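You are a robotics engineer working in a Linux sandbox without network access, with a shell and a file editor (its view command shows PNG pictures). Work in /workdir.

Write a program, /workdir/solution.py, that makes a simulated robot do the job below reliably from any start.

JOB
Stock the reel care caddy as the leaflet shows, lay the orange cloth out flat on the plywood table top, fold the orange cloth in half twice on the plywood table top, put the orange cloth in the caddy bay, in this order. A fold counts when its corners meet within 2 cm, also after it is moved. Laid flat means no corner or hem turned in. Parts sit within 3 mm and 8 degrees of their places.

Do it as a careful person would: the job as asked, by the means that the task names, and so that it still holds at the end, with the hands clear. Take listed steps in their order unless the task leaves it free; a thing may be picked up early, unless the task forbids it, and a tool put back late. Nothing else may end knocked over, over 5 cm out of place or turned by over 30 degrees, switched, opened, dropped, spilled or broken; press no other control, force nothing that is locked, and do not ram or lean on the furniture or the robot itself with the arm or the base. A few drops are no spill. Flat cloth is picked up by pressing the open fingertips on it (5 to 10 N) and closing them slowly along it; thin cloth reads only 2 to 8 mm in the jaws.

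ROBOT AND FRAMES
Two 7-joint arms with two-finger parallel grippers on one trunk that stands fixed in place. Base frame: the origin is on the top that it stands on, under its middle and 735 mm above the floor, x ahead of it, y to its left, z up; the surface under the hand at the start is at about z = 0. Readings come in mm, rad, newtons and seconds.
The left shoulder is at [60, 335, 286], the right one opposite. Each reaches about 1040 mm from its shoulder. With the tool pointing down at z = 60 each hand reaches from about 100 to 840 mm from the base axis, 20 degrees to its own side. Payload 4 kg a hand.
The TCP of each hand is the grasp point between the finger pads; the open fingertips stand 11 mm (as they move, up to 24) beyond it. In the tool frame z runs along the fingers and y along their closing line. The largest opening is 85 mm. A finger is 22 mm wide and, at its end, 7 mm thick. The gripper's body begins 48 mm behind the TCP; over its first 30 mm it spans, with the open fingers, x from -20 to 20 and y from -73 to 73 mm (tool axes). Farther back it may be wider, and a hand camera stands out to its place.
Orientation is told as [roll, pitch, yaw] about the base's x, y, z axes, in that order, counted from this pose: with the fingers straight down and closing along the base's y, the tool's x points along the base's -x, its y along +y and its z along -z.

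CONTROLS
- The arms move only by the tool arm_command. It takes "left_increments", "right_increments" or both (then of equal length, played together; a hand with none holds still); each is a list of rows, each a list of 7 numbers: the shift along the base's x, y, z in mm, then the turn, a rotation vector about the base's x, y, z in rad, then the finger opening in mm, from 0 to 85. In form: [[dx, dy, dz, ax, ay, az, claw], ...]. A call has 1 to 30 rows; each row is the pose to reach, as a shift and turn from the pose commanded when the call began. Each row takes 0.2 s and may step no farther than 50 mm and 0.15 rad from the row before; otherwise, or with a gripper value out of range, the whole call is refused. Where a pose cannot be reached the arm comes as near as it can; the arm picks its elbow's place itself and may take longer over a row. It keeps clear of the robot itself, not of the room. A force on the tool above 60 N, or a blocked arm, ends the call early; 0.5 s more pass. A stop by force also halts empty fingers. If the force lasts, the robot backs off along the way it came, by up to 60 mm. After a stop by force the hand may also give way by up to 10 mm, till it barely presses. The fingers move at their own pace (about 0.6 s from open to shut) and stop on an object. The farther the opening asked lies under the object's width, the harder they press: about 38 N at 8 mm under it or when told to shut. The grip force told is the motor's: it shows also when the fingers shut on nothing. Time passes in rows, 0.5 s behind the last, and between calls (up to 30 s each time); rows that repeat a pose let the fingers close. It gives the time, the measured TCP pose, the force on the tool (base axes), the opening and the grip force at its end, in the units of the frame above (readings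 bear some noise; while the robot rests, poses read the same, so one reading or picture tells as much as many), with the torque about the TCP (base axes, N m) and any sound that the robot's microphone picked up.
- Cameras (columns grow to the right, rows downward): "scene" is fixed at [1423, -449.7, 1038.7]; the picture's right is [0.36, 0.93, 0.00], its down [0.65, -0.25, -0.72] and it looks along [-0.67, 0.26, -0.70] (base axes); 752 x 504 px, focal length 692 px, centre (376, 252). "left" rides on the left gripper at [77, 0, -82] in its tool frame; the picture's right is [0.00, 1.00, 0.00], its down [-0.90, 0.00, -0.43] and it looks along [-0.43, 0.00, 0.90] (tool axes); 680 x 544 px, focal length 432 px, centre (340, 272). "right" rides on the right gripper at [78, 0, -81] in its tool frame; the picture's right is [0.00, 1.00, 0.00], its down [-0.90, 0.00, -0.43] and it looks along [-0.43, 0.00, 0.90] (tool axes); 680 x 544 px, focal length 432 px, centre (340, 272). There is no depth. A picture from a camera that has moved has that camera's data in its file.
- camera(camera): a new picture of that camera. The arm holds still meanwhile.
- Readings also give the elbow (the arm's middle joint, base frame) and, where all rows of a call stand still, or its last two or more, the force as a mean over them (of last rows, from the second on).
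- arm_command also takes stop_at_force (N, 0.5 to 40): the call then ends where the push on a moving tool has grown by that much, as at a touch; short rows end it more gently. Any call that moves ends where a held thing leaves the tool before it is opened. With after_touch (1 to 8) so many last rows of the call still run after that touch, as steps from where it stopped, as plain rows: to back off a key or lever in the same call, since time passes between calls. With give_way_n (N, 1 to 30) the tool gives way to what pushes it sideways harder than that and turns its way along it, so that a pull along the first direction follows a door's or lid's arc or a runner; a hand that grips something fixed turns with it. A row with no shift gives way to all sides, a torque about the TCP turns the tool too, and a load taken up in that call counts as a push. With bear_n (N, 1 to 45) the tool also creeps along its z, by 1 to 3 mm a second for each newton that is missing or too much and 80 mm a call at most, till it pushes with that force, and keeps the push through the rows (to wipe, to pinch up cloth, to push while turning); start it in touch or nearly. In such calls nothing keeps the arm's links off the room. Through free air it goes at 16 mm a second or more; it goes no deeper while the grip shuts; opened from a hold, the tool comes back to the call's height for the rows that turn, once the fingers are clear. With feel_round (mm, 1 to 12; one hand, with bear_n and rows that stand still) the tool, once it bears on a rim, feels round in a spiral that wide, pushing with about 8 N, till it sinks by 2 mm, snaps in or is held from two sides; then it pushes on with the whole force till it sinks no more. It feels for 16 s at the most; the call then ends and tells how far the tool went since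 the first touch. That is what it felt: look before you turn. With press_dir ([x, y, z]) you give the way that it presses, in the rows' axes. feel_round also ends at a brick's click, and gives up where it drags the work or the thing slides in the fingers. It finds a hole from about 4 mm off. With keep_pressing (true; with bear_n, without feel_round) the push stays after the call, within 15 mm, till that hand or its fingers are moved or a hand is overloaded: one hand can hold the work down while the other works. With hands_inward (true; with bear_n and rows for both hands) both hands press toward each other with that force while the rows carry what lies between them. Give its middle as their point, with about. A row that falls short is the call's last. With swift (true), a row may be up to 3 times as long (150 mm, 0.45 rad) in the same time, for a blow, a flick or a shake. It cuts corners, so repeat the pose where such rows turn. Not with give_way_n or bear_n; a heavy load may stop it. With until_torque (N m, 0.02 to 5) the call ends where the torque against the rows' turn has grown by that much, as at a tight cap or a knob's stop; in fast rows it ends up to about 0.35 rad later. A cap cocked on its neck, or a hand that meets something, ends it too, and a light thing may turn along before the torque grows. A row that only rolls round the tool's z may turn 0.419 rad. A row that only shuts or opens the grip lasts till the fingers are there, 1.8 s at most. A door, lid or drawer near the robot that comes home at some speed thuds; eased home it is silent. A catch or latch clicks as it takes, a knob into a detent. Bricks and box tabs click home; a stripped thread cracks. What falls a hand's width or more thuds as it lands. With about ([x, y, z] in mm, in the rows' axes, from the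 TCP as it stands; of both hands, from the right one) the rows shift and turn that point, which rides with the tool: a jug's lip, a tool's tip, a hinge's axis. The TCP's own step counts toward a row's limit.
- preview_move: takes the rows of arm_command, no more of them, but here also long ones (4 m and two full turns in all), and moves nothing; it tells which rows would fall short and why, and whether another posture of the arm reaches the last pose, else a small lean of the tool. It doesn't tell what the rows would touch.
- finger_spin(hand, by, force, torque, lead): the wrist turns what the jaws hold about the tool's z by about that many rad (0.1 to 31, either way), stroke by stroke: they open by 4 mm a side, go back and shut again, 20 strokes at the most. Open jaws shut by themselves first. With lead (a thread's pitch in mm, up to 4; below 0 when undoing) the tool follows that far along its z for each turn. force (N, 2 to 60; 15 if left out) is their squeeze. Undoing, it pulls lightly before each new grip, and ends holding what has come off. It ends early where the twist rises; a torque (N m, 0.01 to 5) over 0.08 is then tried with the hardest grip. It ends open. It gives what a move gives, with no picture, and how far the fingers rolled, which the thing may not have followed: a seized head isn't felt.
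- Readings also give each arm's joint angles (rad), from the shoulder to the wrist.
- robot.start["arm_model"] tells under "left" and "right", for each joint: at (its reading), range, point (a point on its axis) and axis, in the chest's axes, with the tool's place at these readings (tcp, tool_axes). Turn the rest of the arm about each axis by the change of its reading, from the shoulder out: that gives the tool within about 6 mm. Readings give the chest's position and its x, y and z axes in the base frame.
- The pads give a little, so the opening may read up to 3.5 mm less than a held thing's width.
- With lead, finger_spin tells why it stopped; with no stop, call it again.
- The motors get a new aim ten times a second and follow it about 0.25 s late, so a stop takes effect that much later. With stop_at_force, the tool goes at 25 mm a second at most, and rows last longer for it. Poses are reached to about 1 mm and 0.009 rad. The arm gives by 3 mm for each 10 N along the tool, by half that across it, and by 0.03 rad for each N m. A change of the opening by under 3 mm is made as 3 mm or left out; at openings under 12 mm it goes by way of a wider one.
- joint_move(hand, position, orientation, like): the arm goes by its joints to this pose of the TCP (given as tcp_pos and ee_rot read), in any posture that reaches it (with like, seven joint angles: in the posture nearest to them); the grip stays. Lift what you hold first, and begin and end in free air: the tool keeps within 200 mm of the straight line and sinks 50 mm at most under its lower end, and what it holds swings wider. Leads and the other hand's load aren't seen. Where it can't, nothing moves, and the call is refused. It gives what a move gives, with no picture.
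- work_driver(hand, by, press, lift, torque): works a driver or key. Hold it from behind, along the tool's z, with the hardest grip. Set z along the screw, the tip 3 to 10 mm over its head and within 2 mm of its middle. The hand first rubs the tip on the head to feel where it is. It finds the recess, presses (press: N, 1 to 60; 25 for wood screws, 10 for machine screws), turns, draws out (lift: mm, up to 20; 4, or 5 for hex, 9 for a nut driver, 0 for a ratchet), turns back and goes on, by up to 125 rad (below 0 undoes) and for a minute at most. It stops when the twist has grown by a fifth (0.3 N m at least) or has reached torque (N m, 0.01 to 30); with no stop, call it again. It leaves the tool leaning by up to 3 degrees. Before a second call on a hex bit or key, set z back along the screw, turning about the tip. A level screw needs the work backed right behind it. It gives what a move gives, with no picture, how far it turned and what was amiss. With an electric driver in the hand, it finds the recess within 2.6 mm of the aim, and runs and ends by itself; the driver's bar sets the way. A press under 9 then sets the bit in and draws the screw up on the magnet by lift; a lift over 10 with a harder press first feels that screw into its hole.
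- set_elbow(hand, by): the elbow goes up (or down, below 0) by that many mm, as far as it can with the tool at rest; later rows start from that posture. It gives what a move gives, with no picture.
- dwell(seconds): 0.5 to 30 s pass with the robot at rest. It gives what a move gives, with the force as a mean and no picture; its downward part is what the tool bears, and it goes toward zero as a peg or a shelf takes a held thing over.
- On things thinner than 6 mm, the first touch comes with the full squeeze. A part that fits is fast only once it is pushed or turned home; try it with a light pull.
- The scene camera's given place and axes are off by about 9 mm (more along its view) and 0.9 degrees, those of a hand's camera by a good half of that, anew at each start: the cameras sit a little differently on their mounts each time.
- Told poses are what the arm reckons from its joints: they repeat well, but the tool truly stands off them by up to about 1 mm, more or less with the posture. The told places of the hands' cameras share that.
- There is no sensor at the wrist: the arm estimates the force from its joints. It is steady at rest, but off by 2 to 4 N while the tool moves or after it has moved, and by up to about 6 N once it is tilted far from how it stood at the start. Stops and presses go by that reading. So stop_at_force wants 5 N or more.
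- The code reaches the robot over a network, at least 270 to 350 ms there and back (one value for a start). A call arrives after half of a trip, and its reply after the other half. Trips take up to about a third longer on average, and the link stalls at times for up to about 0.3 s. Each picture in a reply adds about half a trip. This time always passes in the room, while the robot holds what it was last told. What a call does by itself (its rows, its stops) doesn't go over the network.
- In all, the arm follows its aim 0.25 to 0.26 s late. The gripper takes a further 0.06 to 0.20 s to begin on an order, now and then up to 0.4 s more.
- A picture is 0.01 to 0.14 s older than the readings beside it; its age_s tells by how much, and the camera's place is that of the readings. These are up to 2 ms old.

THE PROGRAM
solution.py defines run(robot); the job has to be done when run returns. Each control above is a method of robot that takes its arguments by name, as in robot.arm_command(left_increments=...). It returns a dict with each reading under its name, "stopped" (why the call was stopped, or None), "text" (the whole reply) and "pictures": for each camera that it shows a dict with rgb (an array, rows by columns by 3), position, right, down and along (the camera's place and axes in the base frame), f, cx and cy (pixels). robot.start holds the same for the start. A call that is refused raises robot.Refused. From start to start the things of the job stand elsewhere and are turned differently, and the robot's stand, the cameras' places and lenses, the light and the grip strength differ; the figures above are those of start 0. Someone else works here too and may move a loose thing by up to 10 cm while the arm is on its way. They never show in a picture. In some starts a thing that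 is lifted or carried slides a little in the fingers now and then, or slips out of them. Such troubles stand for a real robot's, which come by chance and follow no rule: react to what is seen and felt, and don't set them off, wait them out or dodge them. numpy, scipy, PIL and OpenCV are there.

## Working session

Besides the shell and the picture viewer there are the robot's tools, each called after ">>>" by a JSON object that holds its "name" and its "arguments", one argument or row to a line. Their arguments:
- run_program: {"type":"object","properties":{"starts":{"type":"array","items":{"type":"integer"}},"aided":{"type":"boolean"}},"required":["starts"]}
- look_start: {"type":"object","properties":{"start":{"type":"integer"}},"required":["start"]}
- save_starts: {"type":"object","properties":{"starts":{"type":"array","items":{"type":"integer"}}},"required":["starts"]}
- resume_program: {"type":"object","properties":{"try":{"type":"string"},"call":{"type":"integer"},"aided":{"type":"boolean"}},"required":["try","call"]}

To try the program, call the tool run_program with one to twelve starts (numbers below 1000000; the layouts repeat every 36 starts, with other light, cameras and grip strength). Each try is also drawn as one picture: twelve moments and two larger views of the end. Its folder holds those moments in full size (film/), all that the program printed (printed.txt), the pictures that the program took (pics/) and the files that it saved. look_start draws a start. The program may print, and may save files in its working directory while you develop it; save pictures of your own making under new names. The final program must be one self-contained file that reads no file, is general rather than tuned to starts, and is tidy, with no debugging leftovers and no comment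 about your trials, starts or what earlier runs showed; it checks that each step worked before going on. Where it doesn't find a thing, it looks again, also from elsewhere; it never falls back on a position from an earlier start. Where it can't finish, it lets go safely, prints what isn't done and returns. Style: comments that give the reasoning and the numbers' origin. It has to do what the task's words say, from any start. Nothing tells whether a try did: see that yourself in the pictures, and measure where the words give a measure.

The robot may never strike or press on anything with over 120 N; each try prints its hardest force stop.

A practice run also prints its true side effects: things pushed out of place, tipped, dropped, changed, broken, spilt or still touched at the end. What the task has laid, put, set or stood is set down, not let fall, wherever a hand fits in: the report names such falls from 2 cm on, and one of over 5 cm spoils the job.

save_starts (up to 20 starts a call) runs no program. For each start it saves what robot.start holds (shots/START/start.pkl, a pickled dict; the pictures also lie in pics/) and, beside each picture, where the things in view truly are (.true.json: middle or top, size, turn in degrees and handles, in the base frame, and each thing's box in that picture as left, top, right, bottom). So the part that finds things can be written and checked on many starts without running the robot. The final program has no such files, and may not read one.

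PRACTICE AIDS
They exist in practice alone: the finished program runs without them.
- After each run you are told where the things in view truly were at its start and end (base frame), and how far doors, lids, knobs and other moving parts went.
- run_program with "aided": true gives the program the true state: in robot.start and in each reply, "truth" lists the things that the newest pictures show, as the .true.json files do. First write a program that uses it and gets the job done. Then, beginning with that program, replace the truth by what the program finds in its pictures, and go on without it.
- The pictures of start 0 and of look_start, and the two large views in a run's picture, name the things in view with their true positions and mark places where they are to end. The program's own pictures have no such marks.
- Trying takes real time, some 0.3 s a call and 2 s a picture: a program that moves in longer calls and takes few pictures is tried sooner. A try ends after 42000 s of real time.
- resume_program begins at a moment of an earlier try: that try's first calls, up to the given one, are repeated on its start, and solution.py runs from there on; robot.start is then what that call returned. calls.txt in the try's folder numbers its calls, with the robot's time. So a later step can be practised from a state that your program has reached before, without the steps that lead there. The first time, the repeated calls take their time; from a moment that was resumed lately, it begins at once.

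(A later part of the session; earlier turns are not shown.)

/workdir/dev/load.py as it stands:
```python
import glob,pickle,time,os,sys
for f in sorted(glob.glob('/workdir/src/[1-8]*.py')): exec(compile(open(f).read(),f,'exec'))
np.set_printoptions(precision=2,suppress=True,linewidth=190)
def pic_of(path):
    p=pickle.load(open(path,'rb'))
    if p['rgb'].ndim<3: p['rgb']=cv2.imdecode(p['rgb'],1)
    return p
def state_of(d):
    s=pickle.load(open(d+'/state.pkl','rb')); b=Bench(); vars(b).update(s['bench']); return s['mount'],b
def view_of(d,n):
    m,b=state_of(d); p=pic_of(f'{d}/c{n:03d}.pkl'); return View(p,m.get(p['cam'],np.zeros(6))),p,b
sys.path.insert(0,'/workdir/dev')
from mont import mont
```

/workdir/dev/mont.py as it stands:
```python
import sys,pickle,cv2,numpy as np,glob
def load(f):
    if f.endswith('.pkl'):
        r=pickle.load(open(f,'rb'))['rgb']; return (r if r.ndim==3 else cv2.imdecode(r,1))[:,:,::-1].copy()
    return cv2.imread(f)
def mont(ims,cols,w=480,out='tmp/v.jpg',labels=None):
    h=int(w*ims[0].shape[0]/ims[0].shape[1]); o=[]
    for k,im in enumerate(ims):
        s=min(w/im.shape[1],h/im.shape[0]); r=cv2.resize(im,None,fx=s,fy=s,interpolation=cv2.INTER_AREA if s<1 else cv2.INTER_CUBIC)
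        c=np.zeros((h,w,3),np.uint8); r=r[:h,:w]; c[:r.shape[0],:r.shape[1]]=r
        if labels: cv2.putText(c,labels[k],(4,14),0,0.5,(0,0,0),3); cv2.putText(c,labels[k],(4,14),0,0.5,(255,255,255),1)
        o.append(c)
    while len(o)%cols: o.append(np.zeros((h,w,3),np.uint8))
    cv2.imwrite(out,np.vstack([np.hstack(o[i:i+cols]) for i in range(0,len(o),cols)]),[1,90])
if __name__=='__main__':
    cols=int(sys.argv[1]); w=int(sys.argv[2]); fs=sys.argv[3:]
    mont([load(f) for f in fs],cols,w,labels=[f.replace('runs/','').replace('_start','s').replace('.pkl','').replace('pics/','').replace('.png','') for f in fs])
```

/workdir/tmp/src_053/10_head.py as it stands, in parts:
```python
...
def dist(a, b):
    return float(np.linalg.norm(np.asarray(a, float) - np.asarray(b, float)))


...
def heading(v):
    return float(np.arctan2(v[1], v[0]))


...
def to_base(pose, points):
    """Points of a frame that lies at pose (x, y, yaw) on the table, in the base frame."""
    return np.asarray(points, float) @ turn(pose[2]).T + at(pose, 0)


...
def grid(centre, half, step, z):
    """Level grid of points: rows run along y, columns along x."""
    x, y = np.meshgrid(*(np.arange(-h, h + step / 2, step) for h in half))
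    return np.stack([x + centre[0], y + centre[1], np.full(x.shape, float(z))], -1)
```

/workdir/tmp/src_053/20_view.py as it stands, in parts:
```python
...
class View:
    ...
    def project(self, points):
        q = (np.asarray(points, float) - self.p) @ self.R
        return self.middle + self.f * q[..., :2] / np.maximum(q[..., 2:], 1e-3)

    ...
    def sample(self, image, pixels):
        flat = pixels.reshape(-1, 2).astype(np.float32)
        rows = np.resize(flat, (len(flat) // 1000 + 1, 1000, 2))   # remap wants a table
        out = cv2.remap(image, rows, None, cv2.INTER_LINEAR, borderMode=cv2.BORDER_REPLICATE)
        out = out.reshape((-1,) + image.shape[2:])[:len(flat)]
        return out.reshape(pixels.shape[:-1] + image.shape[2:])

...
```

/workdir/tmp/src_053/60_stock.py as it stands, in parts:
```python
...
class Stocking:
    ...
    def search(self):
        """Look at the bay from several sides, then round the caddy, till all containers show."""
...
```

```bash
cd /workdir; grep -n -A45 "fold2" runs/053_start18/log.txt | cut -c1-190 | head -60; cat src/25_arms.py | sed -n 60,181p
```

```text
374:EV {"kind": "fold2", "n": 253, "t": 610, "ok": true}
375-  #254 614s/3312r   | l [499.9 400.  449.8] F[ 1  0 -1] w85.0 g0 q3,5,6,7 [ 0.6 -0.2  1.8  0.2] ez679 | r [751.3 -87.2  79. ] F[-2  0  1] w0.0 g28 q3,5,6,7 [-0.2  0.2  1.1 -0.1] ez477
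376-  #255 616s/3326r   | r [770.3 -68.7  34.5] F[-2 -2  0] w0.0 g27 q3,5,6,7 [-0.2  0.2  1.1 -0.1] ez426
377-  #256 619s/3358r  {'bear_n': 5, 'press_dir': [0, 0, -1]} | r [772.1 -68.4  28.9] F[-3 -2  5] w0.0 g27 q3,5,6,7 [-0.2  0.2  1.1 -0.1] ez424
378-  #257 620s/3370r   | r [770.7 -68.5  64.2] F[-2 -1 -2] w0.0 g27 q3,5,6,7 [-0.2  0.2  1.1 -0.1] ez439
379-NOTE pat 1
380-  #258 625s/3381r   | l [377.8  88.7 257.3] F[ 0  0 -1] w85.0 g0 q3,5,6,7 [ 0.1 -0.   0.7  0. ] ez705 | r [ 409.6 -604.9  449.2] F[-1  0  0] w85.0 g0 q3,5,6,7 [ 0.1 -0.   1.8  0. ] ez683
381-  #259 picture left
382-fit_rack 0.32 [ 2.32 -0.11  1.66]
383-follow_caddy True
384-  #260 632s/3399r   | l [500.1 399.7 449.2] F[-2  1  0] w85.0 g0 q3,5,6,7 [ 0.6 -0.2  1.8  0.2] ez678 | r [ 703.  -138.8  138.6] F[-1 -1  1] w70.6 g0 q3,5,6,7 [-0.2  0.2  1.4  0.1] ez498
385-  #261 633s/3403r   | r [ 702.5 -138.5   41.4] F[-2 -2 -2] w70.6 g0 q3,5,6,7 [-0.2  0.2  1.2  0.1] ez464
386-  #262 635s/3409r   | r [ 702.4 -139.4   23.6] F[-2 -3  1] w70.6 g0 q3,5,6,7 [-0.2  0.2  1.2  0.1] ez456
387-  #263 640s/3450r  {'bear_n': 5, 'press_dir': [0, 0, -1]} | r [ 647.6 -264.2   19.6] F[-1 -1  4] w71.0 g2 q3,5,6,7 [-0.   0.   0.9 -0.5] ez527
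388-  #264 643s/3487r  {'bear_n': 5, 'press_dir': [0, 0, -1]} | r [ 608.7 -347.9   19.8] F[-1  0  4] w71.0 g1 q3,5,6,7 [ 0.1 -0.2  0.8 -0.9] ez550
389-  #265 645s/3495r   | r [ 606.5 -349.2   87.5] F[-1 -2  0] w70.6 g0 q3,5,6,7 [ 0.2 -0.1  0.9 -0.9] ez583
390-NOTE slid ([[531.0, -418.0], [686.0, -418.0], [686.0, -263.0], [531.0, -263.0]], np.float64(-1.55))
391-  #266 648s/3502r   | l [500.6 400.1 450.7] F[-1 -1  0] w85.0 g0 q3,5,6,7 [ 0.6 -0.2  1.8  0.2] ez678 | r [ 524.9 -339.4  256.1] F[-2 -2  1] w85.0 g0 q3,5,6,7 [-0.1  0.   0.7 -0. ] ez698
392-  #267 picture right
393-EV {"kind": "look", "n": 267, "t": 648, "area": 0.2651612903225806, "whole": true, "quad": [[528.83, -257.59], [530.1, -414.35], [687.14, -418.68], [686.17, -254.49]], "own": [[689.0, -4
394-NOTE edge (array([12.28, 16.72]), 'right', array([ 615.91, -429.99,    6.84,   -0.19,    0.33,    1.33,   50.  ]), array([533.66, -22.31,  38.08,   1.49,  -0.6 ,   0.26,   0.  ])) (array
395-  #268 652s/3510r   | l [500.  399.4 449.8] F[-1  0  0] w85.0 g0 q3,5,6,7 [ 0.6 -0.2  1.8  0.2] ez679 | r [ 616.  -458.7  150. ] F[-2 -2  1] w50.3 g0 q3,5,6,7 [-0.4 -0.4  1.   0.6] ez576
396-  #269 655s/3516r   | r [ 616.  -465.1    6.8] F[-2 -1  1] w50.3 g0 q3,5,6,7 [-0.5 -0.6  1.6  0.8] ez266
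397-  #270 657s/3521r  {'stop_at_force': 10} | r [ 616.4 -430.1    6.8] F[-3 -2  3] w50.3 g0 q3,5,6,7 [-0.5 -0.6  1.5  0.8] ez280
398-  #271 660s/3533r   | r [ 616.6 -429.4    9.2] F[-3 -3  6] w3.9 g34 q3,5,6,7 [-0.5 -0.6  1.5  0.8] ez283
399-NOTE clamped 3.9
400-  #272 666s/3591r   | r [ 578.  -170.9  242.3] F[-1 -2  0] w3.9 g34 q3,5,6,7 [-0.1  0.   0.9  0.1] ez664
401-  #273 672s/3631r   | r [319.6 -22.8 237.4] F[-1 -2  2] w3.9 g34 q3,5,6,7 [-0.5 -0.1  0.9  0.8] ez696
402-  #274 673s/3640r dwell {'seconds': 0.5}
403-  #275 680s/3699r   | r [534.  -22.1  38.4] F[-1 -1  2] w3.9 g34 q3,5,6,7 [-0.5 -0.   1.6  1.1] ez399
404-  #276 683s/3722r   | r [557.1 -22.5 120.1] F[-2 -1  1] w16.0 g0 q3,5,6,7 [-0.4  0.   1.3  1. ] ez526
405-NOTE faces True
406-  #277 685s/3726r set_elbow {'by': 13.49881852472842} | r [557.8 -22.2 120.4] F[-2 -1  2] w16.0 g0 q3,5,6,7 [-0.2 -0.2  1.3  1.2] ez537
407-  #278 688s/3736r   | l [499.6 400.4 450.6] F[-2 -1  1] w85.0 g0 q3,5,6,7 [ 0.6 -0.2  1.8  0.2] ez679 | r [375.4 -81.5 215.7] F[-1 -2  0] w85.0 g0 q3,5,6,7 [ 0.1 -0.   0.5  0.1] ez704
408-  #279 picture right
409-  #280 692s/3747r   | l [499.8 400.  450.3] F[-2 -1  1] w85.0 g0 q3,5,6,7 [ 0.6 -0.2  1.8  0.2] ez679 | r [370.7 -90.1 498. ] F[-2  0 -2] w85.0 g0 q3,5,6,7 [ 0.  -0.   1.5  0. ] ez706
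410-  #281 picture right
411-EV {"kind": "look", "n": 281, "t": 692, "area": 0.255681581685744, "whole": true, "quad": [[373.91, -97.08], [533.39, -101.64], [536.45, 51.15], [376.78, 57.91]], "own": [[534.0, 49.0, 9
412-EV {"kind": "folded", "n": 281, "t": 692, "ok": true, "L": 155.0, "excess": [4.54, -2.18, 4.81, 0.02, -1.79], "area": 0.255681581685744, "own": [[534.0, 49.0, 9.0], [528.0, 32.0, 34.0], 
413-EV {"kind": "stowed", "n": 281, "t": 692, "ok": true, "own": [[534.0, 49.0, 9.0], [528.0, 32.0, 34.0], [534.0, 44.0, 15.0], [536.0, 42.0, 12.0]], "open": 0.26, "top": 34.0}
414-EV {"kind": "done", "n": 281, "t": 692}
415-  #282 697s/3762r   | l [499.7 399.9 450.1] F[-2 -2 -1] w85.0 g0 q3,5,6,7 [ 0.6 -0.2  1.8  0.2] ez678 | r [ 410.1 -605.3  450. ] F[-1  0  0] w85.0 g0 q3,5,6,7 [ 0.9 -0.3  1.9  0.3] ez670
    most = np.hypot(d @ way, d[2])
    if need > most:
        return np.inf
    return max(0.0, np.arcsin(max(need / most, -1.0)) - np.arctan2(-d[2], d @ way))


def reaching(hand, pose):
    """The pose, leaning away from the shoulder by as much more as the arm needs to get there."""
    way = outward(hand, pose)
    for extra in np.arange(0, 1.3, 0.02):
        tried = pose + [0, 0, 0, 0, *(extra * way[:2]), 0]
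        if dist(wrist_of(tried), SHOULDER[hand]) <= LONGEST + 0.5:
            break
    return tried


def unwound(hand, poses):
    """The poses with their facings counted from the far side: the last joint has its stop where
    the camera faces the shoulder, so the hand must never turn past there."""
    poses = np.array(poses)
    out = np.array([heading(outward(hand, pose)) for pose in poses])
    poses[:, 3] = out + wrap(poses[:, 3] - out)
    return poses


def parking(hand):
    """High, off the other hand's ground, and so far out that the upper arm isn't upright: there
    the first and third joints line up and drift against each other."""
    point = SHOULDER[hand] + {"left": (440, 65, 164), "right": (350, -270, 164)}[hand]
    return pose_at(point, heading(outward(hand, point)))


class Rig:
    """Both arms and their cameras, moved by absolute poses."""

    def __init__(self, robot):
        self.robot, self.read = robot, robot.start
        self.opening = dict.fromkeys(HANDS, WIDE)
        self.mount = {hand: np.zeros(6) for hand in HANDS}

    def width(self, hand):
        return self.read[hand + "_gripper_width"]

    def force(self, hand):
        return np.array(self.read[hand + "_force"], float)

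    def pose(self, hand):
        R = Rot.from_euler("xyz", self.read[hand + "_ee_rot"]).as_matrix() @ DOWN_AXES
        return pose_of(self.read[hand + "_tcp_pos"], R, self.opening[hand])

    def note(self, reply):
        self.read = {**self.read, **reply}
        return reply["stopped"]

    def move(self, ways, step=45.0, **options):
        """Pass through each hand's poses, in step with the other; gives why it stopped."""
        # One more row at the end lets the arm come to rest before it is read.
        knots = {hand: unwound(hand, [self.pose(hand), *way, way[-1]]) for hand, way in ways.items()}
        counts = 1
        for knot in knots.values():
            change = np.diff(knot, axis=0)
            angle = np.abs(change[:, 3]) + np.linalg.norm(change[:, 4:6], axis=1)
            shift = np.linalg.norm(change[:, :3], axis=1)
            counts = np.maximum(counts, np.ceil(np.maximum(shift / step, angle / 0.13)))
        rows = {hand: [changed(a + (b - a) * (k + 1) / n, opening=b[6])
                       for a, b, n in zip(knot, knot[1:], counts) for k in range(int(n))]
                for hand, knot in knots.items()}
        for first in range(0, int(counts.sum()), 30):
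            call, openings = {}, dict(self.opening)
            for hand, poses in rows.items():
                now, poses = self.pose(hand), poses[first:first + 30]
                call[hand + "_increments"] = [
                    [*(pose[:3] - now[:3]).tolist(),
                     *Rot.from_matrix(axes_of(pose) @ axes_of(now).T).as_rotvec().tolist(),
                     float(pose[6])] for pose in poses]
                self.opening[hand] = poses[-1][6]
            try:
                stopped = self.note(self.robot.arm_command(**call, **options))
            except self.robot.Refused as refusal:   # the call before has fallen short
                self.opening = openings
                return str(refusal)
            if stopped:
                return stopped
        return None

    def go(self, hand, *poses, **options):
        return self.move({hand: poses}, **options)

    def feel_down(self, hand, pose, force):
        """Go to the pose till something is touched; True if it was reached."""
        # The force is reckoned from the joints and jumps at times: a real touch stops it twice.
        return not (self.go(hand, pose, stop_at_force=force)
                    and (self.force(hand)[2] > 5 or self.go(hand, pose, stop_at_force=force)))

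    def unwind(self, hand):
        """Park by the joints, with the elbow up and the wrist in the middle of its range."""
        pose = parking(hand)
        angles = Rot.from_matrix(axes_of(pose) @ DOWN_AXES).as_euler("xyz")
        # It is refused while the other arm is in the way.
        with contextlib.suppress(self.robot.Refused):
            self.note(self.robot.joint_move(hand=hand, position=pose[:3].tolist(),
                                            orientation=angles.tolist(),
                                            like=[-pose[3], 0.35, 0, 1.0, 0, 1.8, 0]))

    def raise_elbow(self, hand):
        """Swing the elbow back up if it has strayed by over 20 degrees to the side."""
        line = unit(wrist_of(self.pose(hand)) - SHOULDER[hand])
        across, upper = unit(np.cross(UP, line)), self.read[hand + "_elbow"] - SHOULDER[hand]
        aside, up = upper @ across, upper @ np.cross(line, across)
        if abs(aside) > max(0.36 * up, 45):
            with contextlib.suppress(self.robot.Refused):
                self.note(self.robot.set_elbow(hand=hand, by=float(np.hypot(aside, up) - up)))

    def wait(self, seconds):
        self.note(self.robot.dwell(seconds=seconds))

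    def look(self, hand):
        reply = self.robot.camera(camera=hand)
        self.note(reply)
        return View(reply["pictures"][hand], self.mount[hand])
```

```bash
cd /workdir; grep -c '"landed"' runs/*/log.txt | grep -v ':0' | sed 's/runs\///;s/\/log.txt//' | tr '\n' ' '; echo; grep -h "NOTE spread" runs/053_start1/log.txt | tail -1 | cut -c1-400; grep -h "NOTE spread" runs/051*/log.txt | tail -1 | cut -c1-400;  grep -h '"landed"' runs/053_start1/log.txt | cut -c1-400; ls runs | sed 's/_.*//' | uniq -c | tail -25 | tr '\n' ' '
```

```text
045_start6:1 046_start1:4 046_start13:2 046_start19:1 046_start8:1 051_start0:2 051_start10:2 051_start13:2 051_start15:4 051_start17:2 051_start2:2 051_start24:2 051_start28:2 051_start3:2 051_start31:2 051_start9:2 052_start0:2 052_start13:2 052_start15:2 052_start19:2 052_start22:2 052_start28:4 052_start9:2 053_start1:2 053_start12:2 053_start14:2 053_start16:2 053_start18:2 053_start20:2 053_start21:2 053_start33:2 053_start4:6 053_start7:4 053_start8:2 
NOTE spread -2.27 [(array([ 582., -306.]), -9), (array([ 392., -458.]), 15)] Lane(middle=array([ 490., -510.,    0.]), heading=np.float64(-0.5235987755982988), trail=array([ 0.5 ,  0.87, -0.  ])) over -0.8
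NOTE spread -1.32 [(array([716.,  27.]), -7), (array([ 719., -216.]), 10)] Lane(middle=array([650., -50.,   0.]), heading=np.float64(-1.5707963267948966), trail=array([ 1.,  0., -0.])) over 0.0
EV {"kind": "landed", "n": 200, "t": 536, "lane": [510.0, -390.0, -0.26179938779914946], "w": [2.5, 2.5], "own": [[637.0, -538.0, 1.0], [332.0, -457.0, 1.0], [321.0, -487.0, 1.0], [627.0, -568.0, 1.0]], "open": 0.5, "top": 23.0}
EV {"kind": "landed", "n": 210, "t": 558, "lane": [510.0, -390.0, -0.26179938779914946], "w": [2.5, 2.5], "own": [[637.0, -539.0, 1.0], [332.0, -457.0, 1.0], [321.0, -487.0, 1.0], [627.0, -565.0, 1.0]], "open": 0.49, "top": 23.0}
     12 029       1 030       1 031       1 032      12 033       1 034       1 035       1 036       1 037       1 038       1 039       1 040       1 041       1 042       1 043       1 044       1 045      12 046       1 047       1 048       1 049       1 050      12 051      12 052      12 053 
```

```bash
cd /workdir; cat > dev/f1.py <<'E'
"""each first fold: corner heights when flat, by layer; which hem of the last spread became the lower layer; gaps"""
import sys,json,glob,re,numpy as np
rows=[]
for d in sorted(glob.glob('/workdir/runs/04[5-9]_*')+glob.glob('/workdir/runs/05*')):
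    flat=None; held=None; lands=[]; lane=None; pend=None; ns=0; sw=0
    for l in open(d+'/log.txt'):
        if l.startswith('NOTE spread'):
            m=re.search(r'middle=array\(\[([^\]]*)\].*trail=array\(\[([^\]]*)\]',l); pend=[np.array(eval('['+g+']'))[:2] for g in m.groups()]; ns+=1; sw=0
        if l.startswith('NOTE sweep'): sw+=1
        if not l.startswith('EV '): continue
        e=json.loads(l[3:]); k=e['kind']
        if k=='look' and e.get('own'):
            o=np.array(e['own'])
            if pend is not None: held=set(np.argsort((o[:,:2]-pend[0])@pend[1])[:2].tolist()); pend=None
            if e['open']>0.9: flat=o; ftop=e['top']; lands=[]; fn=e['n']
        if k=='landed' and e.get('own'): lands.append(np.array(e['own'])); ln=e['lane']
        if k=='folded' and e['L']>200 and lands and e.get('own'):
            o=np.array(e['own']); p=1 if np.linalg.norm(o[0]-o[1])<np.linalg.norm(o[0]-o[3]) else 3
            pairs=[(0,p),(2,4-p)]; A=(0,4-p); B=(p,2)
            tr=o.mean(0)[:2]-ln[:2]; tr/=np.linalg.norm(tr)
            # lower half: the one that lay toward -trail, given that the held line turns by < 90 deg
            ax=(flat[list(A)].mean(0)-flat[list(B)].mean(0))[:2]; ax/=np.linalg.norm(ax)
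            lo,up=(A,B) if ax@tr<0 else (B,A)
            if abs(ax@tr)<0.3: lo,up=(A,B) if o[list(A),2].sum()<o[list(B),2].sum() else (B,A)
            which='?' if held is None else {2:'held',0:'trail',1:'side'}[len(held&set(lo))]
            f=lambda q:[int(round((q[u,:2]-q[w,:2])@tr)) for w,u in zip(lo,up)]
            print('%-12s #%d n%2d w%d %-5s flat lo%-8s up%-8s top%2d | lower short: 1st %-9s end %-9s z lo%-8s up%-8s G%s'%(d[14:].replace('start',''),fn,ns,sw,which,flat[list(lo),2].astype(int).tolist(),flat[list(up),2].astype(int).tolist(),ftop,f(lands[0]),f(o),o[list(lo),2].astype(int).tolist(),o[list(up),2].astype(int).tolist(),[int(np.linalg.norm(o[w]-o[u])) for w,u in zip(lo,up)]))
            lands=[]
E
python3 dev/f1.py
```

```text
045_6        #114 n 0 w0 ?     flat lo[1, 1]   up[11, 10] top15 | lower short: 1st [13, -59] end [38, -4]  z lo[1, 1]   up[3, 6]   G[39, 10]
046_1        #258 n 3 w0 trail flat lo[1, 1]   up[2, 3]   top15 | lower short: 1st [29, -32] end [11, 7]   z lo[2, 1]   up[1, 3]   G[14, 21]
046_1        #358 n 5 w2 held  flat lo[1, 1]   up[1, 4]   top11 | lower short: 1st [-15, -68] end [-4, -39] z lo[2, 3]   up[3, 2]   G[38, 45]
046_13       #195 n 2 w0 side  flat lo[2, 1]   up[2, 2]   top11 | lower short: 1st [-114, -96] end [-7, -7]  z lo[1, 2]   up[3, 3]   G[7, 31]
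046_13       #346 n 6 w0 side  flat lo[1, 12]  up[1, 1]   top12 | lower short: 1st [-16, -80] end [2, 2]    z lo[1, 1]   up[2, 3]   G[2, 4]
046_19       #279 n 7 w2 trail flat lo[5, 1]   up[14, 1]  top14 | lower short: 1st [-52, 14] end [-9, 4]   z lo[1, 5]   up[14, 6]  G[16, 6]
046_8        #281 n 6 w2 side  flat lo[4, 1]   up[1, 1]   top13 | lower short: 1st [-43, 51] end [-4, 12]  z lo[1, 1]   up[5, 3]   G[10, 17]
051_0        #241 n 3 w0 held  flat lo[6, 1]   up[1, 1]   top13 | lower short: 1st [1, 1]    end [1, -2]   z lo[1, 1]   up[4, 3]   G[3, 19]
051_10       #205 n 3 w0 side  flat lo[3, 1]   up[1, 1]   top12 | lower short: 1st [-2, 0]   end [3, -1]   z lo[1, 8]   up[2, 9]   G[4, 3]
051_13       #306 n10 w0 held  flat lo[1, 8]   up[6, 3]   top12 | lower short: 1st [-2, 1]   end [-1, 0]   z lo[2, 1]   up[9, 7]   G[8, 6]
051_15       #205 n 3 w0 trail flat lo[8, 3]   up[2, 1]   top 9 | lower short: 1st [31, 7]   end [35, 6]   z lo[1, 1]   up[3, 2]   G[37, 9]
051_15       #378 n 7 w1 held  flat lo[2, 11]  up[1, 1]   top11 | lower short: 1st [6, 1]    end [0, 0]    z lo[1, 1]   up[3, 5]   G[3, 6]
051_17       #181 n 2 w0 side  flat lo[8, 1]   up[7, 1]   top19 | lower short: 1st [26, 1]   end [20, -6]  z lo[1, 4]   up[15, 6]  G[24, 6]
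051_2        #208 n 4 w0 held  flat lo[15, 2]  up[10, 1]  top15 | lower short: 1st [-3, -2]  end [-1, -3]  z lo[1, 1]   up[16, 4]  G[16, 4]
051_24       #342 n12 w1 held  flat lo[1, 2]   up[1, 15]  top15 | lower short: 1st [2, -5]   end [0, -5]   z lo[3, 1]   up[4, 19]  G[11, 24]
051_28       #327 n11 w0 held  flat lo[10, 1]  up[1, 1]   top14 | lower short: 1st [4, 24]   end [4, 21]   z lo[1, 1]   up[4, 1]   G[12, 25]
051_3        #310 n 7 w1 held  flat lo[1, 1]   up[1, 12]  top14 | lower short: 1st [5, -5]   end [3, -6]   z lo[2, 1]   up[4, 16]  G[3, 20]
051_31       #267 n 6 w1 held  flat lo[1, 4]   up[1, 15]  top15 | lower short: 1st [-1, -1]  end [-1, 0]   z lo[1, 1]   up[4, 18]  G[7, 19]
051_9        #332 n12 w0 held  flat lo[9, 1]   up[26, 9]  top26 | lower short: 1st [-11, 2]  end [-9, 3]   z lo[1, 10]  up[23, 14] G[24, 6]
052_0        #330 n10 w1 held  flat lo[4, 1]   up[6, 13]  top13 | lower short: 1st [1, 1]    end [-7, 1]   z lo[1, 8]   up[3, 14]  G[20, 19]
052_13       #310 n 6 w0 trail flat lo[1, 2]   up[7, 1]   top16 | lower short: 1st [5, 13]   end [2, 17]   z lo[4, 11]  up[6, 1]   G[23, 46]
052_15       #266 n 5 w0 held  flat lo[1, 4]   up[1, 6]   top11 | lower short: 1st [0, 0]    end [1, 0]    z lo[1, 1]   up[4, 8]   G[5, 8]
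052_19       #404 n11 w0 trail flat lo[11, 2]  up[4, 3]   top11 | lower short: 1st [65, 1]   end [64, 0]   z lo[4, 6]   up[3, 7]   G[64, 7]
052_22       #261 n 6 w0 side  flat lo[1, 1]   up[1, 1]   top15 | lower short: 1st [-29, 12] end [-28, 10] z lo[8, 4]   up[1, 3]   G[37, 28]
052_28       #220 n 2 w1 side  flat lo[6, 2]   up[14, 4]  top17 | lower short: 1st [7, -31]  end [7, -30]  z lo[1, 1]   up[17, 3]  G[34, 36]
052_28       #469 n12 w3 held  flat lo[1, 5]   up[12, 1]  top12 | lower short: 1st [-2, -1]  end [-2, -2]  z lo[1, 1]   up[14, 3]  G[19, 8]
052_9        #384 n12 w0 side  flat lo[4, 2]   up[13, 9]  top13 | lower short: 1st [12, 14]  end [8, 1]    z lo[1, 1]   up[10, 12] G[17, 12]
053_1        #185 n 2 w0 trail flat lo[1, 6]   up[1, 1]   top13 | lower short: 1st [32, 32]  end [29, 32]  z lo[1, 1]   up[1, 1]   G[28, 31]
053_12       #268 n 6 w0 trail flat lo[1, 15]  up[14, 4]  top15 | lower short: 1st [10, 3]   end [-1, 6]   z lo[3, 1]   up[16, 7]  G[15, 9]
053_14       #191 n 2 w0 held  flat lo[1, 1]   up[1, 1]   top13 | lower short: 1st [2, 0]    end [2, 1]    z lo[1, 5]   up[4, 5]   G[7, 7]
053_16       #202 n 3 w0 trail flat lo[3, 13]  up[1, 1]   top13 | lower short: 1st [4, 9]    end [4, 10]   z lo[1, 1]   up[2, 4]   G[5, 11]
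053_18       #194 n 2 w1 trail flat lo[1, 21]  up[1, 1]   top21 | lower short: 1st [4, -1]   end [4, -1]   z lo[1, 1]   up[2, 2]   G[6, 6]
053_20       #271 n 6 w0 held  flat lo[3, 1]   up[7, 4]   top11 | lower short: 1st [16, 2]   end [11, 0]   z lo[1, 1]   up[6, 6]   G[12, 5]
053_21       #229 n 4 w0 trail flat lo[1, 12]  up[1, 1]   top14 | lower short: 1st [3, 11]   end [1, 5]    z lo[1, 1]   up[1, 3]   G[7, 8]
053_33       #236 n 3 w0 trail flat lo[1, 7]   up[1, 1]   top 9 | lower short: 1st [3, 23]   end [3, 2]    z lo[2, 1]   up[2, 2]   G[10, 5]
053_4        #221 n 4 w0 held  flat lo[1, 1]   up[26, 1]  top26 | lower short: 1st [-10, -11] end [-11, -10] z lo[1, 3]   up[30, 1]  G[41, 13]
053_4        #267 n 5 w0 trail flat lo[1, 1]   up[1, 1]   top16 | lower short: 1st [14, 92]  end [5, 62]   z lo[1, 1]   up[2, 1]   G[5, 64]
053_4        #381 n 9 w0 held  flat lo[1, 1]   up[15, 4]  top15 | lower short: 1st [17, 3]   end [15, -1]  z lo[1, 1]   up[18, 4]  G[25, 4]
053_7        #285 n 7 w1 side  flat lo[4, 1]   up[17, 8]  top17 | lower short: 1st [15, -2]  end [10, -2]  z lo[1, 4]   up[27, 10] G[28, 6]
053_7        #423 n12 w0 held  flat lo[13, 1]  up[16, 1]  top18 | lower short: 1st [-7, -1]  end [-7, -4]  z lo[1, 3]   up[18, 3]  G[18, 45]
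053_8        #370 n10 w2 held  flat lo[1, 3]   up[9, 18]  top18 | lower short: 1st [17, -5]  end [11, -7]  z lo[1, 1]   up[8, 21]  G[14, 29]
```

```bash
cd /workdir; cat > dev/zh.py <<'E'
"""corner heights of open cloth after each action; * = was held"""
import sys,json,glob,re,numpy as np
for a in sys.argv[1:]:
 for d in sorted(glob.glob('/workdir/runs/'+a)):
    out=[]; act=''; pend=None; held=set()
    for l in open(d+'/log.txt'):
        if l.startswith('NOTE spread'):
            m=re.search(r'middle=array\(\[([^\]]*)\].*trail=array\(\[([^\]]*)\]',l); pend=[np.array(eval('['+g+']'))[:2] for g in m.groups()]; act+='F' if float(l.split()[-1])>0.4 else 's'
        if l.startswith('NOTE sweep'): act+='w'
        if not l.startswith('EV '): continue
        e=json.loads(l[3:]); k=e['kind']
        if k=='fold1': act+='|fold|'
        if k=='look' and e.get('own'):
            o=np.array(e['own'])
            if pend is not None: held=set(np.argsort((o[:,:2]-pend[0])@pend[1])[:2].tolist()); pend=None
            if e['open']>0.78 and act:
                out.append('%s%d[%s]'%(act,e['open']*100,' '.join('%d%s'%(o[i,2],'*'*(i in held)) for i in range(4)))); act=''
    print(d[14:].replace('start',''),' '.join(out))
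E
python3 dev/zh.py '05[23]_*'
```

```text
052_0 ss81[6 4 1* 2*] ss79[3 5 1* 5*] s93[2 1* 1* 1] s91[5* 1 1 6*] s84[8 2 1* 10*] F85[1 6* 3* 14] s93[1* 6 9 9*] s97[6 4* 1* 11] w97[6 4* 1* 13]
052_11 sss93[2 1* 1* 1] s94[1* 1 1 1*] s87[1 1 1* 1*] Fssss79[5* 2 3 22*] s80[4 1 4* 23*] s92[7* 1* 4 12] s96[1* 1 8 2*] s97[1* 1 10 2*] w98[1* 3 11 2*] F82[10* 29 1 3*] s87[3 27* 1* 1]
052_13 sssss93[1* 1* 7 1] s94[1 4* 1* 2] |fold|sssss83[4 1* 1* 27]
052_15 ssss91[1 9 1* 1*] s99[2* 5* 6 1]
052_17 sss88[14 5 1* 6*] s92[7* 2* 1 3] s93[1* 18 1 3*] F83[2 4* 3* 1] s94[9* 1 2 1*] w99[3* 1 2 1*] s88[1 1 3* 1*] s90[10 1* 1* 3] Fss92[7* 2* 5 18] s94[4* 6 6 13*] s90[1 7* 1* 17]
052_19 sss94[6 1 1* 1*] w96[6 1 1* 1*] s95[4 1 1* 1*] w96[4 1 1* 1*] s96[4 1 1* 1*] w97[4 1 1* 1*] F83[1 10 3* 3*] s95[1* 1* 1 1] s88[1 1 1* 1*] s88[1 7 1* 1*] F82[4 17* 2* 3] s99[4* 11 1 4*]
052_22 ssssss96[1* 1* 1 1] |fold|ssss91[2* 10* 7 1] s92[1 13 1* 1*] s93[1* 1* 2 5] Fs79[16 1 4* 10*]
052_24 sss94[16 3* 7* 1] s86[14 2 1* 1*] s91[2* 1* 3 1] F79[1 3* 14* 11] s89[1* 1 3 1*] s89[1* 1* 4 1] s86[1 1* 1* 1] F83[3* 18* 6 1] s89[22 1 1* 1*] s91[22 2* 1* 1] s91[10* 1* 9 1] F84[11* 6 5 39*] s94[1 1* 1* 6] ww97[1 1* 2* 10] w93[1 2* 2* 10] s89[1 1 1* 11*]
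052_28 ss95[6 2* 4* 12] w96[6 2* 4* 14] |fold|sss93[2 1* 1* 1] s93[1 1 1* 1*] s80[1* 1* 1 1] s93[4* 1 1 1*] ww95[3* 1 1 1*] F83[7* 17 1 2*] ss88[2 5* 1* 12] s94[1* 2* 1 12] ww97[1* 2* 1 12] w98[1* 5* 1 12]
052_31 
052_6 sss83[18 14 1* 1*] s90[1* 14 1 1*] s91[1 10* 1* 1] F93[4 12 1* 1*] Fss85[1 14 1* 10*] sssss81[7 16 1* 1*] s81[3* 16 1 1*] s92[5* 18 1 1*]
052_9 sss80[19 2* 1* 1] s88[15 1 5* 1*] s83[5* 2* 4 1] s84[2* 1 7 11*] F84[1 3* 10* 1] s96[1* 1 1 1*] w98[1* 1 1 1*] F85[21* 43* 13 9] sss96[13 4 2* 9*]
053_1 ss96[1 6 1* 1*]
053_12 ss80[1 2 1* 1*] s80[4* 1* 1 1] sss97[1 14* 4* 15] |fold|ss86[6 17 3* 4*] s85[1* 29* 5 12]
053_14 ss97[1 1* 1* 1]
053_16 ss80[23 13 1* 1*] s98[3 13 1* 1*] |fold|sssssss89[15* 15 1 1*]
053_18 ss96[1 22 1* 1*] w98[1 21 1* 1*]
053_20 ssss83[1 1* 1* 2] s81[1* 1 1 5*] s97[7 3* 1* 4]
053_21 ss82[1 11 1* 1*] s86[1 12 1* 1*] s96[1 12 1* 1*]
053_33 sss98[1 1* 1* 7]
053_4 sss96[1* 1* 1 14] w96[1* 1* 1 1] s98[1* 1* 1 26] |fold|s95[1 1 1* 1*] |fold|s92[1 1 1* 4*] s97[1* 2* 1 1] |fold|96[1* 3* 1 1] w98[1* 3* 1 1] F85[3 1 3* 6*] s97[1* 1* 4 15]
053_5 ssss82[12 15 1* 1*] s82[2* 5* 7 1] s96[1* 12 1 1*] ww98[1* 24 1 1*] ww96[1* 20 1 1*] w95[1* 24 1 1*] s98[1 24 1* 1*] w98[1 24 1* 1*] F79[1 7 3* 13*] s85[1* 1* 11 11] s92[1 1 11* 6*] s93[1* 4 4 6*] s96[1* 5 6 9*] w99[1* 7 6 8*] F82[4* 17 1 3*] w84[3* 26 1 4*] s83[5 7* 1* 4] w83[5 26* 1* 4]
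053_7 sss83[10 24 2* 1*] s79[1* 25 1 4*] s81[3* 25 1 1*] s86[9 24 1* 1*] s97[4* 17* 8 1] w98[4* 17* 9 1] |fold|sssss96[16 14* 1* 1]
053_8 sssssssss92[9* 11* 3 1] s96[9 14 3* 1*] w96[9 20 3* 1*] w96[9 18 3* 1*]
```

```bash
cd /workdir; cat dev/rect.py; python3 dev/rect.py 4 400 200 053_start1:185,216 053_start4:267,291 053_start7:423,448 052_start19:404 051_start15:205
```

```text
"""rect.py cols size half run:n ...: rectified views about the true cloth middle, with true corners"""
exec(open('/workdir/dev/load.py').read())
cols,size,H=int(sys.argv[1]),int(sys.argv[2]),int(sys.argv[3]); ims=[]
for r in sys.argv[4:]:
    r,_,ns=r.partition(':'); d='runs/'+r
    for n in ns.split(','):
        v,p,b=view_of(d,int(n)); t=[x for x in p['truth'] if x['name']=='orange cloth'][0]; o=np.array(t['own_corners']); c=t['centre']
        cells=grid(c,(H,H),2*H/size,2)[:size,:size]; im=np.ascontiguousarray(v.sample(v.rgb,v.project(cells))[::-1])
        for k,q in enumerate(o):
            x,y=((q[:2]-cells[0,0,:2])*size/(2*H)).astype(int).tolist(); cv2.circle(im,(x,size-1-y),2,(0,0,255),-1); cv2.putText(im,'%d z%d'%(k,q[2]),(x+5,size-y+(12 if k%2 else -4)),0,0.4,(0,0,255),1)
        cv2.putText(im,'%s #%s %.2f'%(r[9:],n,t['lies_open']),(3,14),0,0.45,(0,0,0),1); ims.append(im)
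while len(ims)%cols: ims.append(ims[0]*0)
cv2.imwrite('tmp/v.jpg',np.vstack([np.hstack(ims[k:k+cols]) for k in range(0,len(ims),cols)])[...,::-1],[1,88])
```

View /workdir/tmp/v.jpg

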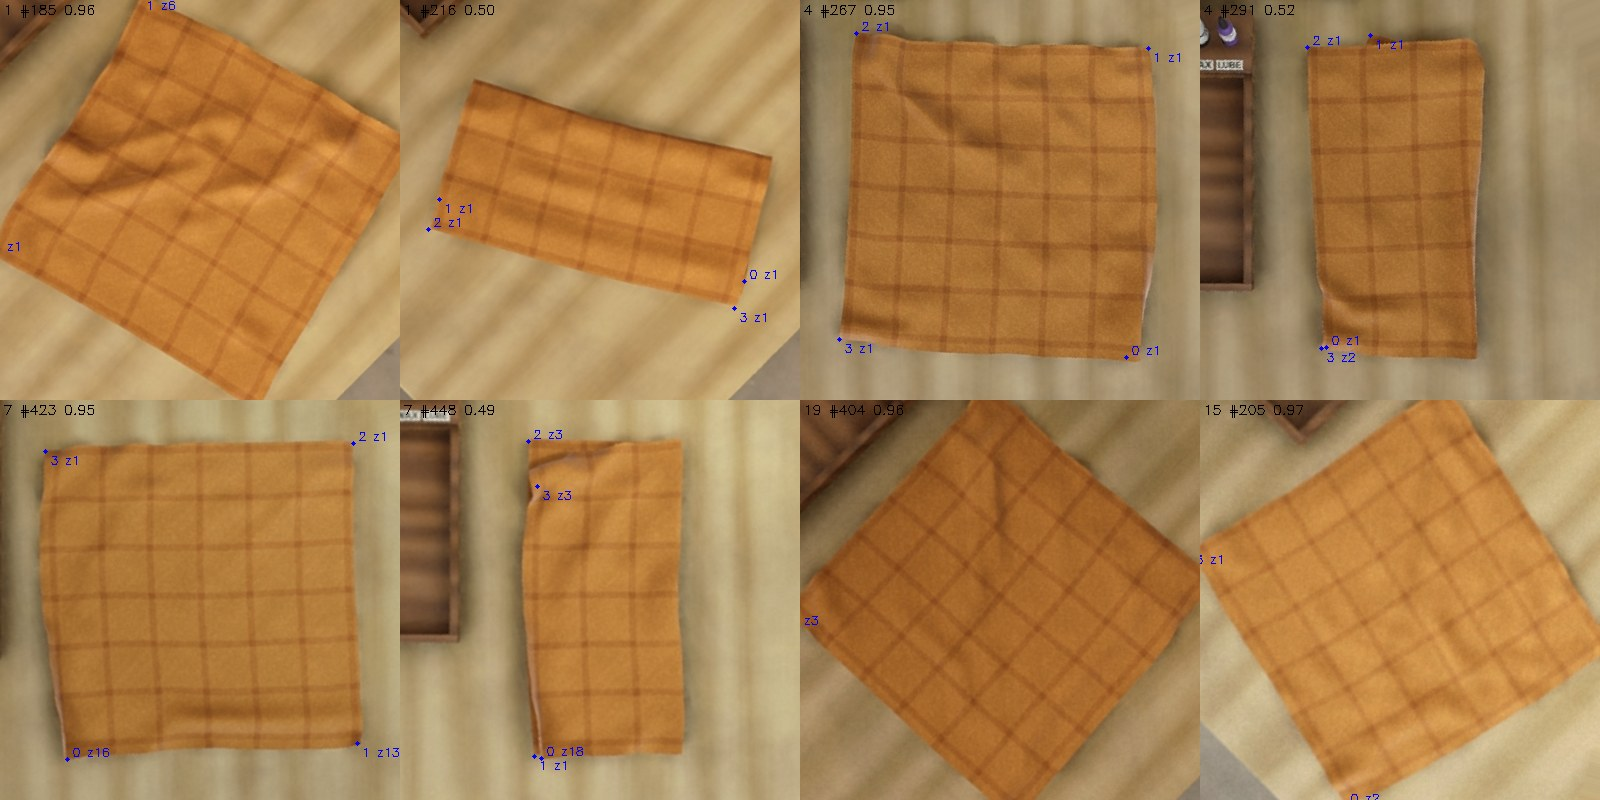

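```bash
cd /workdir; cat > tmp/a.py <<'E'
exec(open('/workdir/dev/load.py').read())
ims=[]
for d,n in (('053_start18',253),('053_start18',279),('053_start33',295),('053_start12',328),('053_start1',253),('053_start7',474)):
    v,p,b=view_of('runs/'+d,n); t=[x for x in p['truth'] if x['name']=='orange cloth'][0]; o=np.array(t['own_corners']); c=v.project(o.mean(0)).astype(int)
    print(d,v.p.round(),dist(v.p,o.mean(0)).round())
    im=cv2.copyMakeBorder(v.rgb,100,100,100,100,0)[c[1]+100-65:c[1]+100+65,c[0]+100-65:c[0]+100+65]
    ims.append(cv2.resize(im,None,fx=4,fy=4,interpolation=cv2.INTER_CUBIC))
cv2.imwrite('tmp/v.jpg',np.vstack([np.hstack(ims[:3]),np.hstack(ims[3:])])[...,::-1],[1,92])
E
python3 tmp/a.py; grep -n -B2 -A22 "^def overlook" src/*.py | cut -d- -f3- | head -50
```

```text
src/50_bench.py:41:def overlook(hand, spot, height, short=0.13):
    """A pose whose camera sees the spot from that height, as nearly from above as it can."""
    way = outward(hand, at(spot, 0))
    for back in sorted(range(-200, 600, 20), key=lambda b: abs(b - height / 10)):
        # Aiming short by that angle puts the spot in the half of the picture free of fingers.
        pose = pose_at((0, 0, 0), heading(way), way * (CAMERA_PITCH + np.arctan2(back, height) - short))
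        pose[:3] = at(spot, height) - back * way - axes_of(pose) @ CAMERA
        wrist = wrist_of(pose)
        # Not over the first joint, nor with the wrist straight: the elbow would swing aside.
        if (SHORTEST + 15 < dist(wrist, SHOULDER[hand]) <= LONGEST and (wrist - SHOULDER[hand]) @ way > 160
                and wrist_bend(hand, pose) > 0.4):
            return pose
    return None


def arm_balls(hand, pose):
    """Centres and radii of balls that enclose the hand and the forearm, out to the elbow."""
    centres = pose[:3] + HAND_BALLS[:, :3] @ axes_of(pose).T
    forearm = centres[-1] + np.outer([0.25, 0.5, 0.75, 1], forearm_of(hand, centres[-1]))
    return np.vstack([centres, forearm]), np.append(HAND_BALLS[:, 3], [55.0] * 4)


def swung_arm(hand, pose):Traceback (most recent call last):
  File "/workdir/tmp/a.py", line 5, in <module>
    print(d,v.p.round(),dist(v.p,o.mean(0)).round())
                        ^^^^^^^^^^^^^^^^^^^^^^^^^
AttributeError: 'float' object has no attribute 'round'
```

View /workdir/tmp/v.jpg

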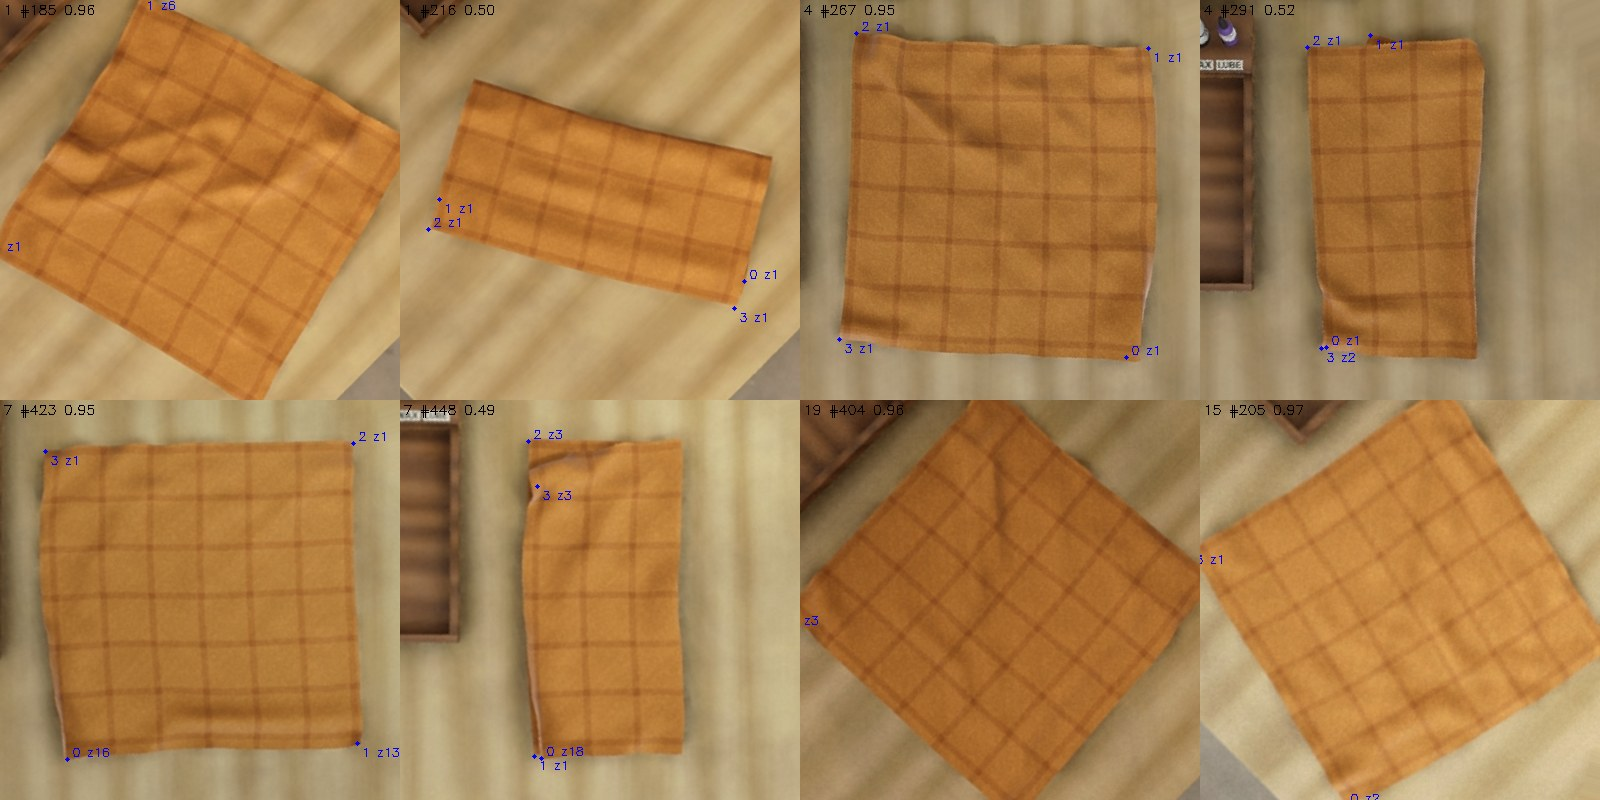

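```bash
cd /workdir; sed -i 's/dist(v.p,o.mean(0)).round()/round(dist(v.p,o.mean(0)))/' tmp/a.py; python3 tmp/a.py
```

```text
053_start18 [ 643. -187.  323.] 360
053_start18 [404. -54. 323.] 345
053_start33 [ 375. -562.  320.] 353
053_start12 [ 653. -187.  324.] 329
053_start1 [ 455. -503.  315.] 335
053_start7 [ 653. -195.  329.] 333
```

View /workdir/tmp/v.jpg

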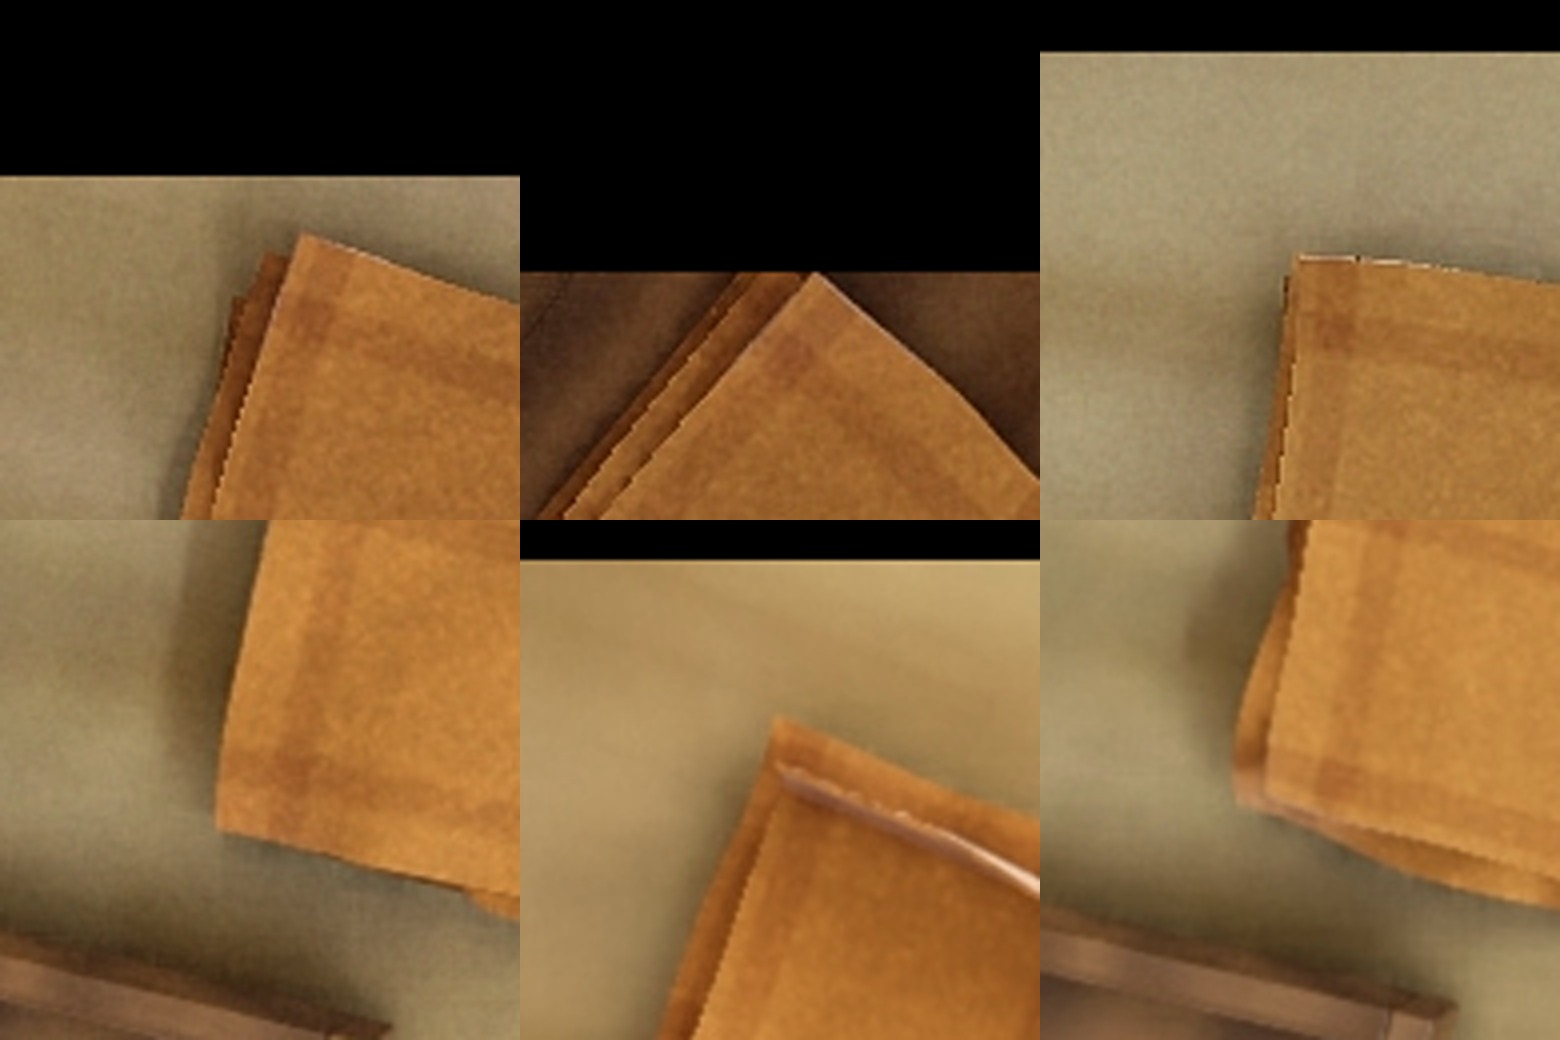

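```bash
cd /workdir; cat > tmp/a.py <<'E'
exec(open('/workdir/dev/load.py').read())
def rect(d,n,z):
    v,p,b=view_of('runs/'+d,n); t=[x for x in p['truth'] if x['name']=='orange cloth'][0]; o=np.array(t['own_corners']); c=np.array(t['centre'],float)
    cells=to_base([*c[:2],heading(o.mean(0)-c)-np.pi/4],grid((0,0),(90,90),0.5,z))
    g=v.sample(np.log(v.rgb.astype(np.float32).mean(2)+6),v.project(cells)); return cv2.GaussianBlur(g,(0,0),1.0)-cv2.GaussianBlur(g,(0,0),4)
ims=[]
for d,a,b in (('053_start18',253,279),('053_start14',250,264),('053_start21',283,297),('053_start1',253,272)):
    A,B=rect(d,a,6),rect(d,b,14 if b==279 else 6); out=[]
    for y,x in ((130,130),(130,230),(230,130),(230,230)):
        best=0
        for ang in range(-8,9,2):
            R=cv2.warpAffine(A,cv2.getRotationMatrix2D((x,y),ang,1),A.shape[::-1])
            r=cv2.matchTemplate(B[y-60:y+60,x-60:x+60],R[y-14:y+14,x-14:x+14],cv2.TM_CCOEFF_NORMED); best=max(best,r.max())
        out.append(round(float(best),2))
    print(d,out,A[120:240,120:240].std()); ims+=[A,B]
cv2.imwrite('tmp/v.jpg',np.vstack([np.hstack(ims[0::2]),np.hstack(ims[1::2])])*2500+128,[1,92])
E
python3 tmp/a.py
```

```text
053_start18 [0.75, 0.72, 0.81, 0.79] 0.022880247
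053_start14 [0.87, 0.9, 0.88, 0.89] 0.012935424
053_start21 [0.83, 0.81, 0.88, 0.85] 0.01534182
053_start1 [0.94, 0.93, 0.93, 0.92] 0.015872661[ WARN:0@0.522] global loadsave.cpp:1063 imwrite_ Unsupported depth image for selected encoder is fallbacked to CV_8U.
```

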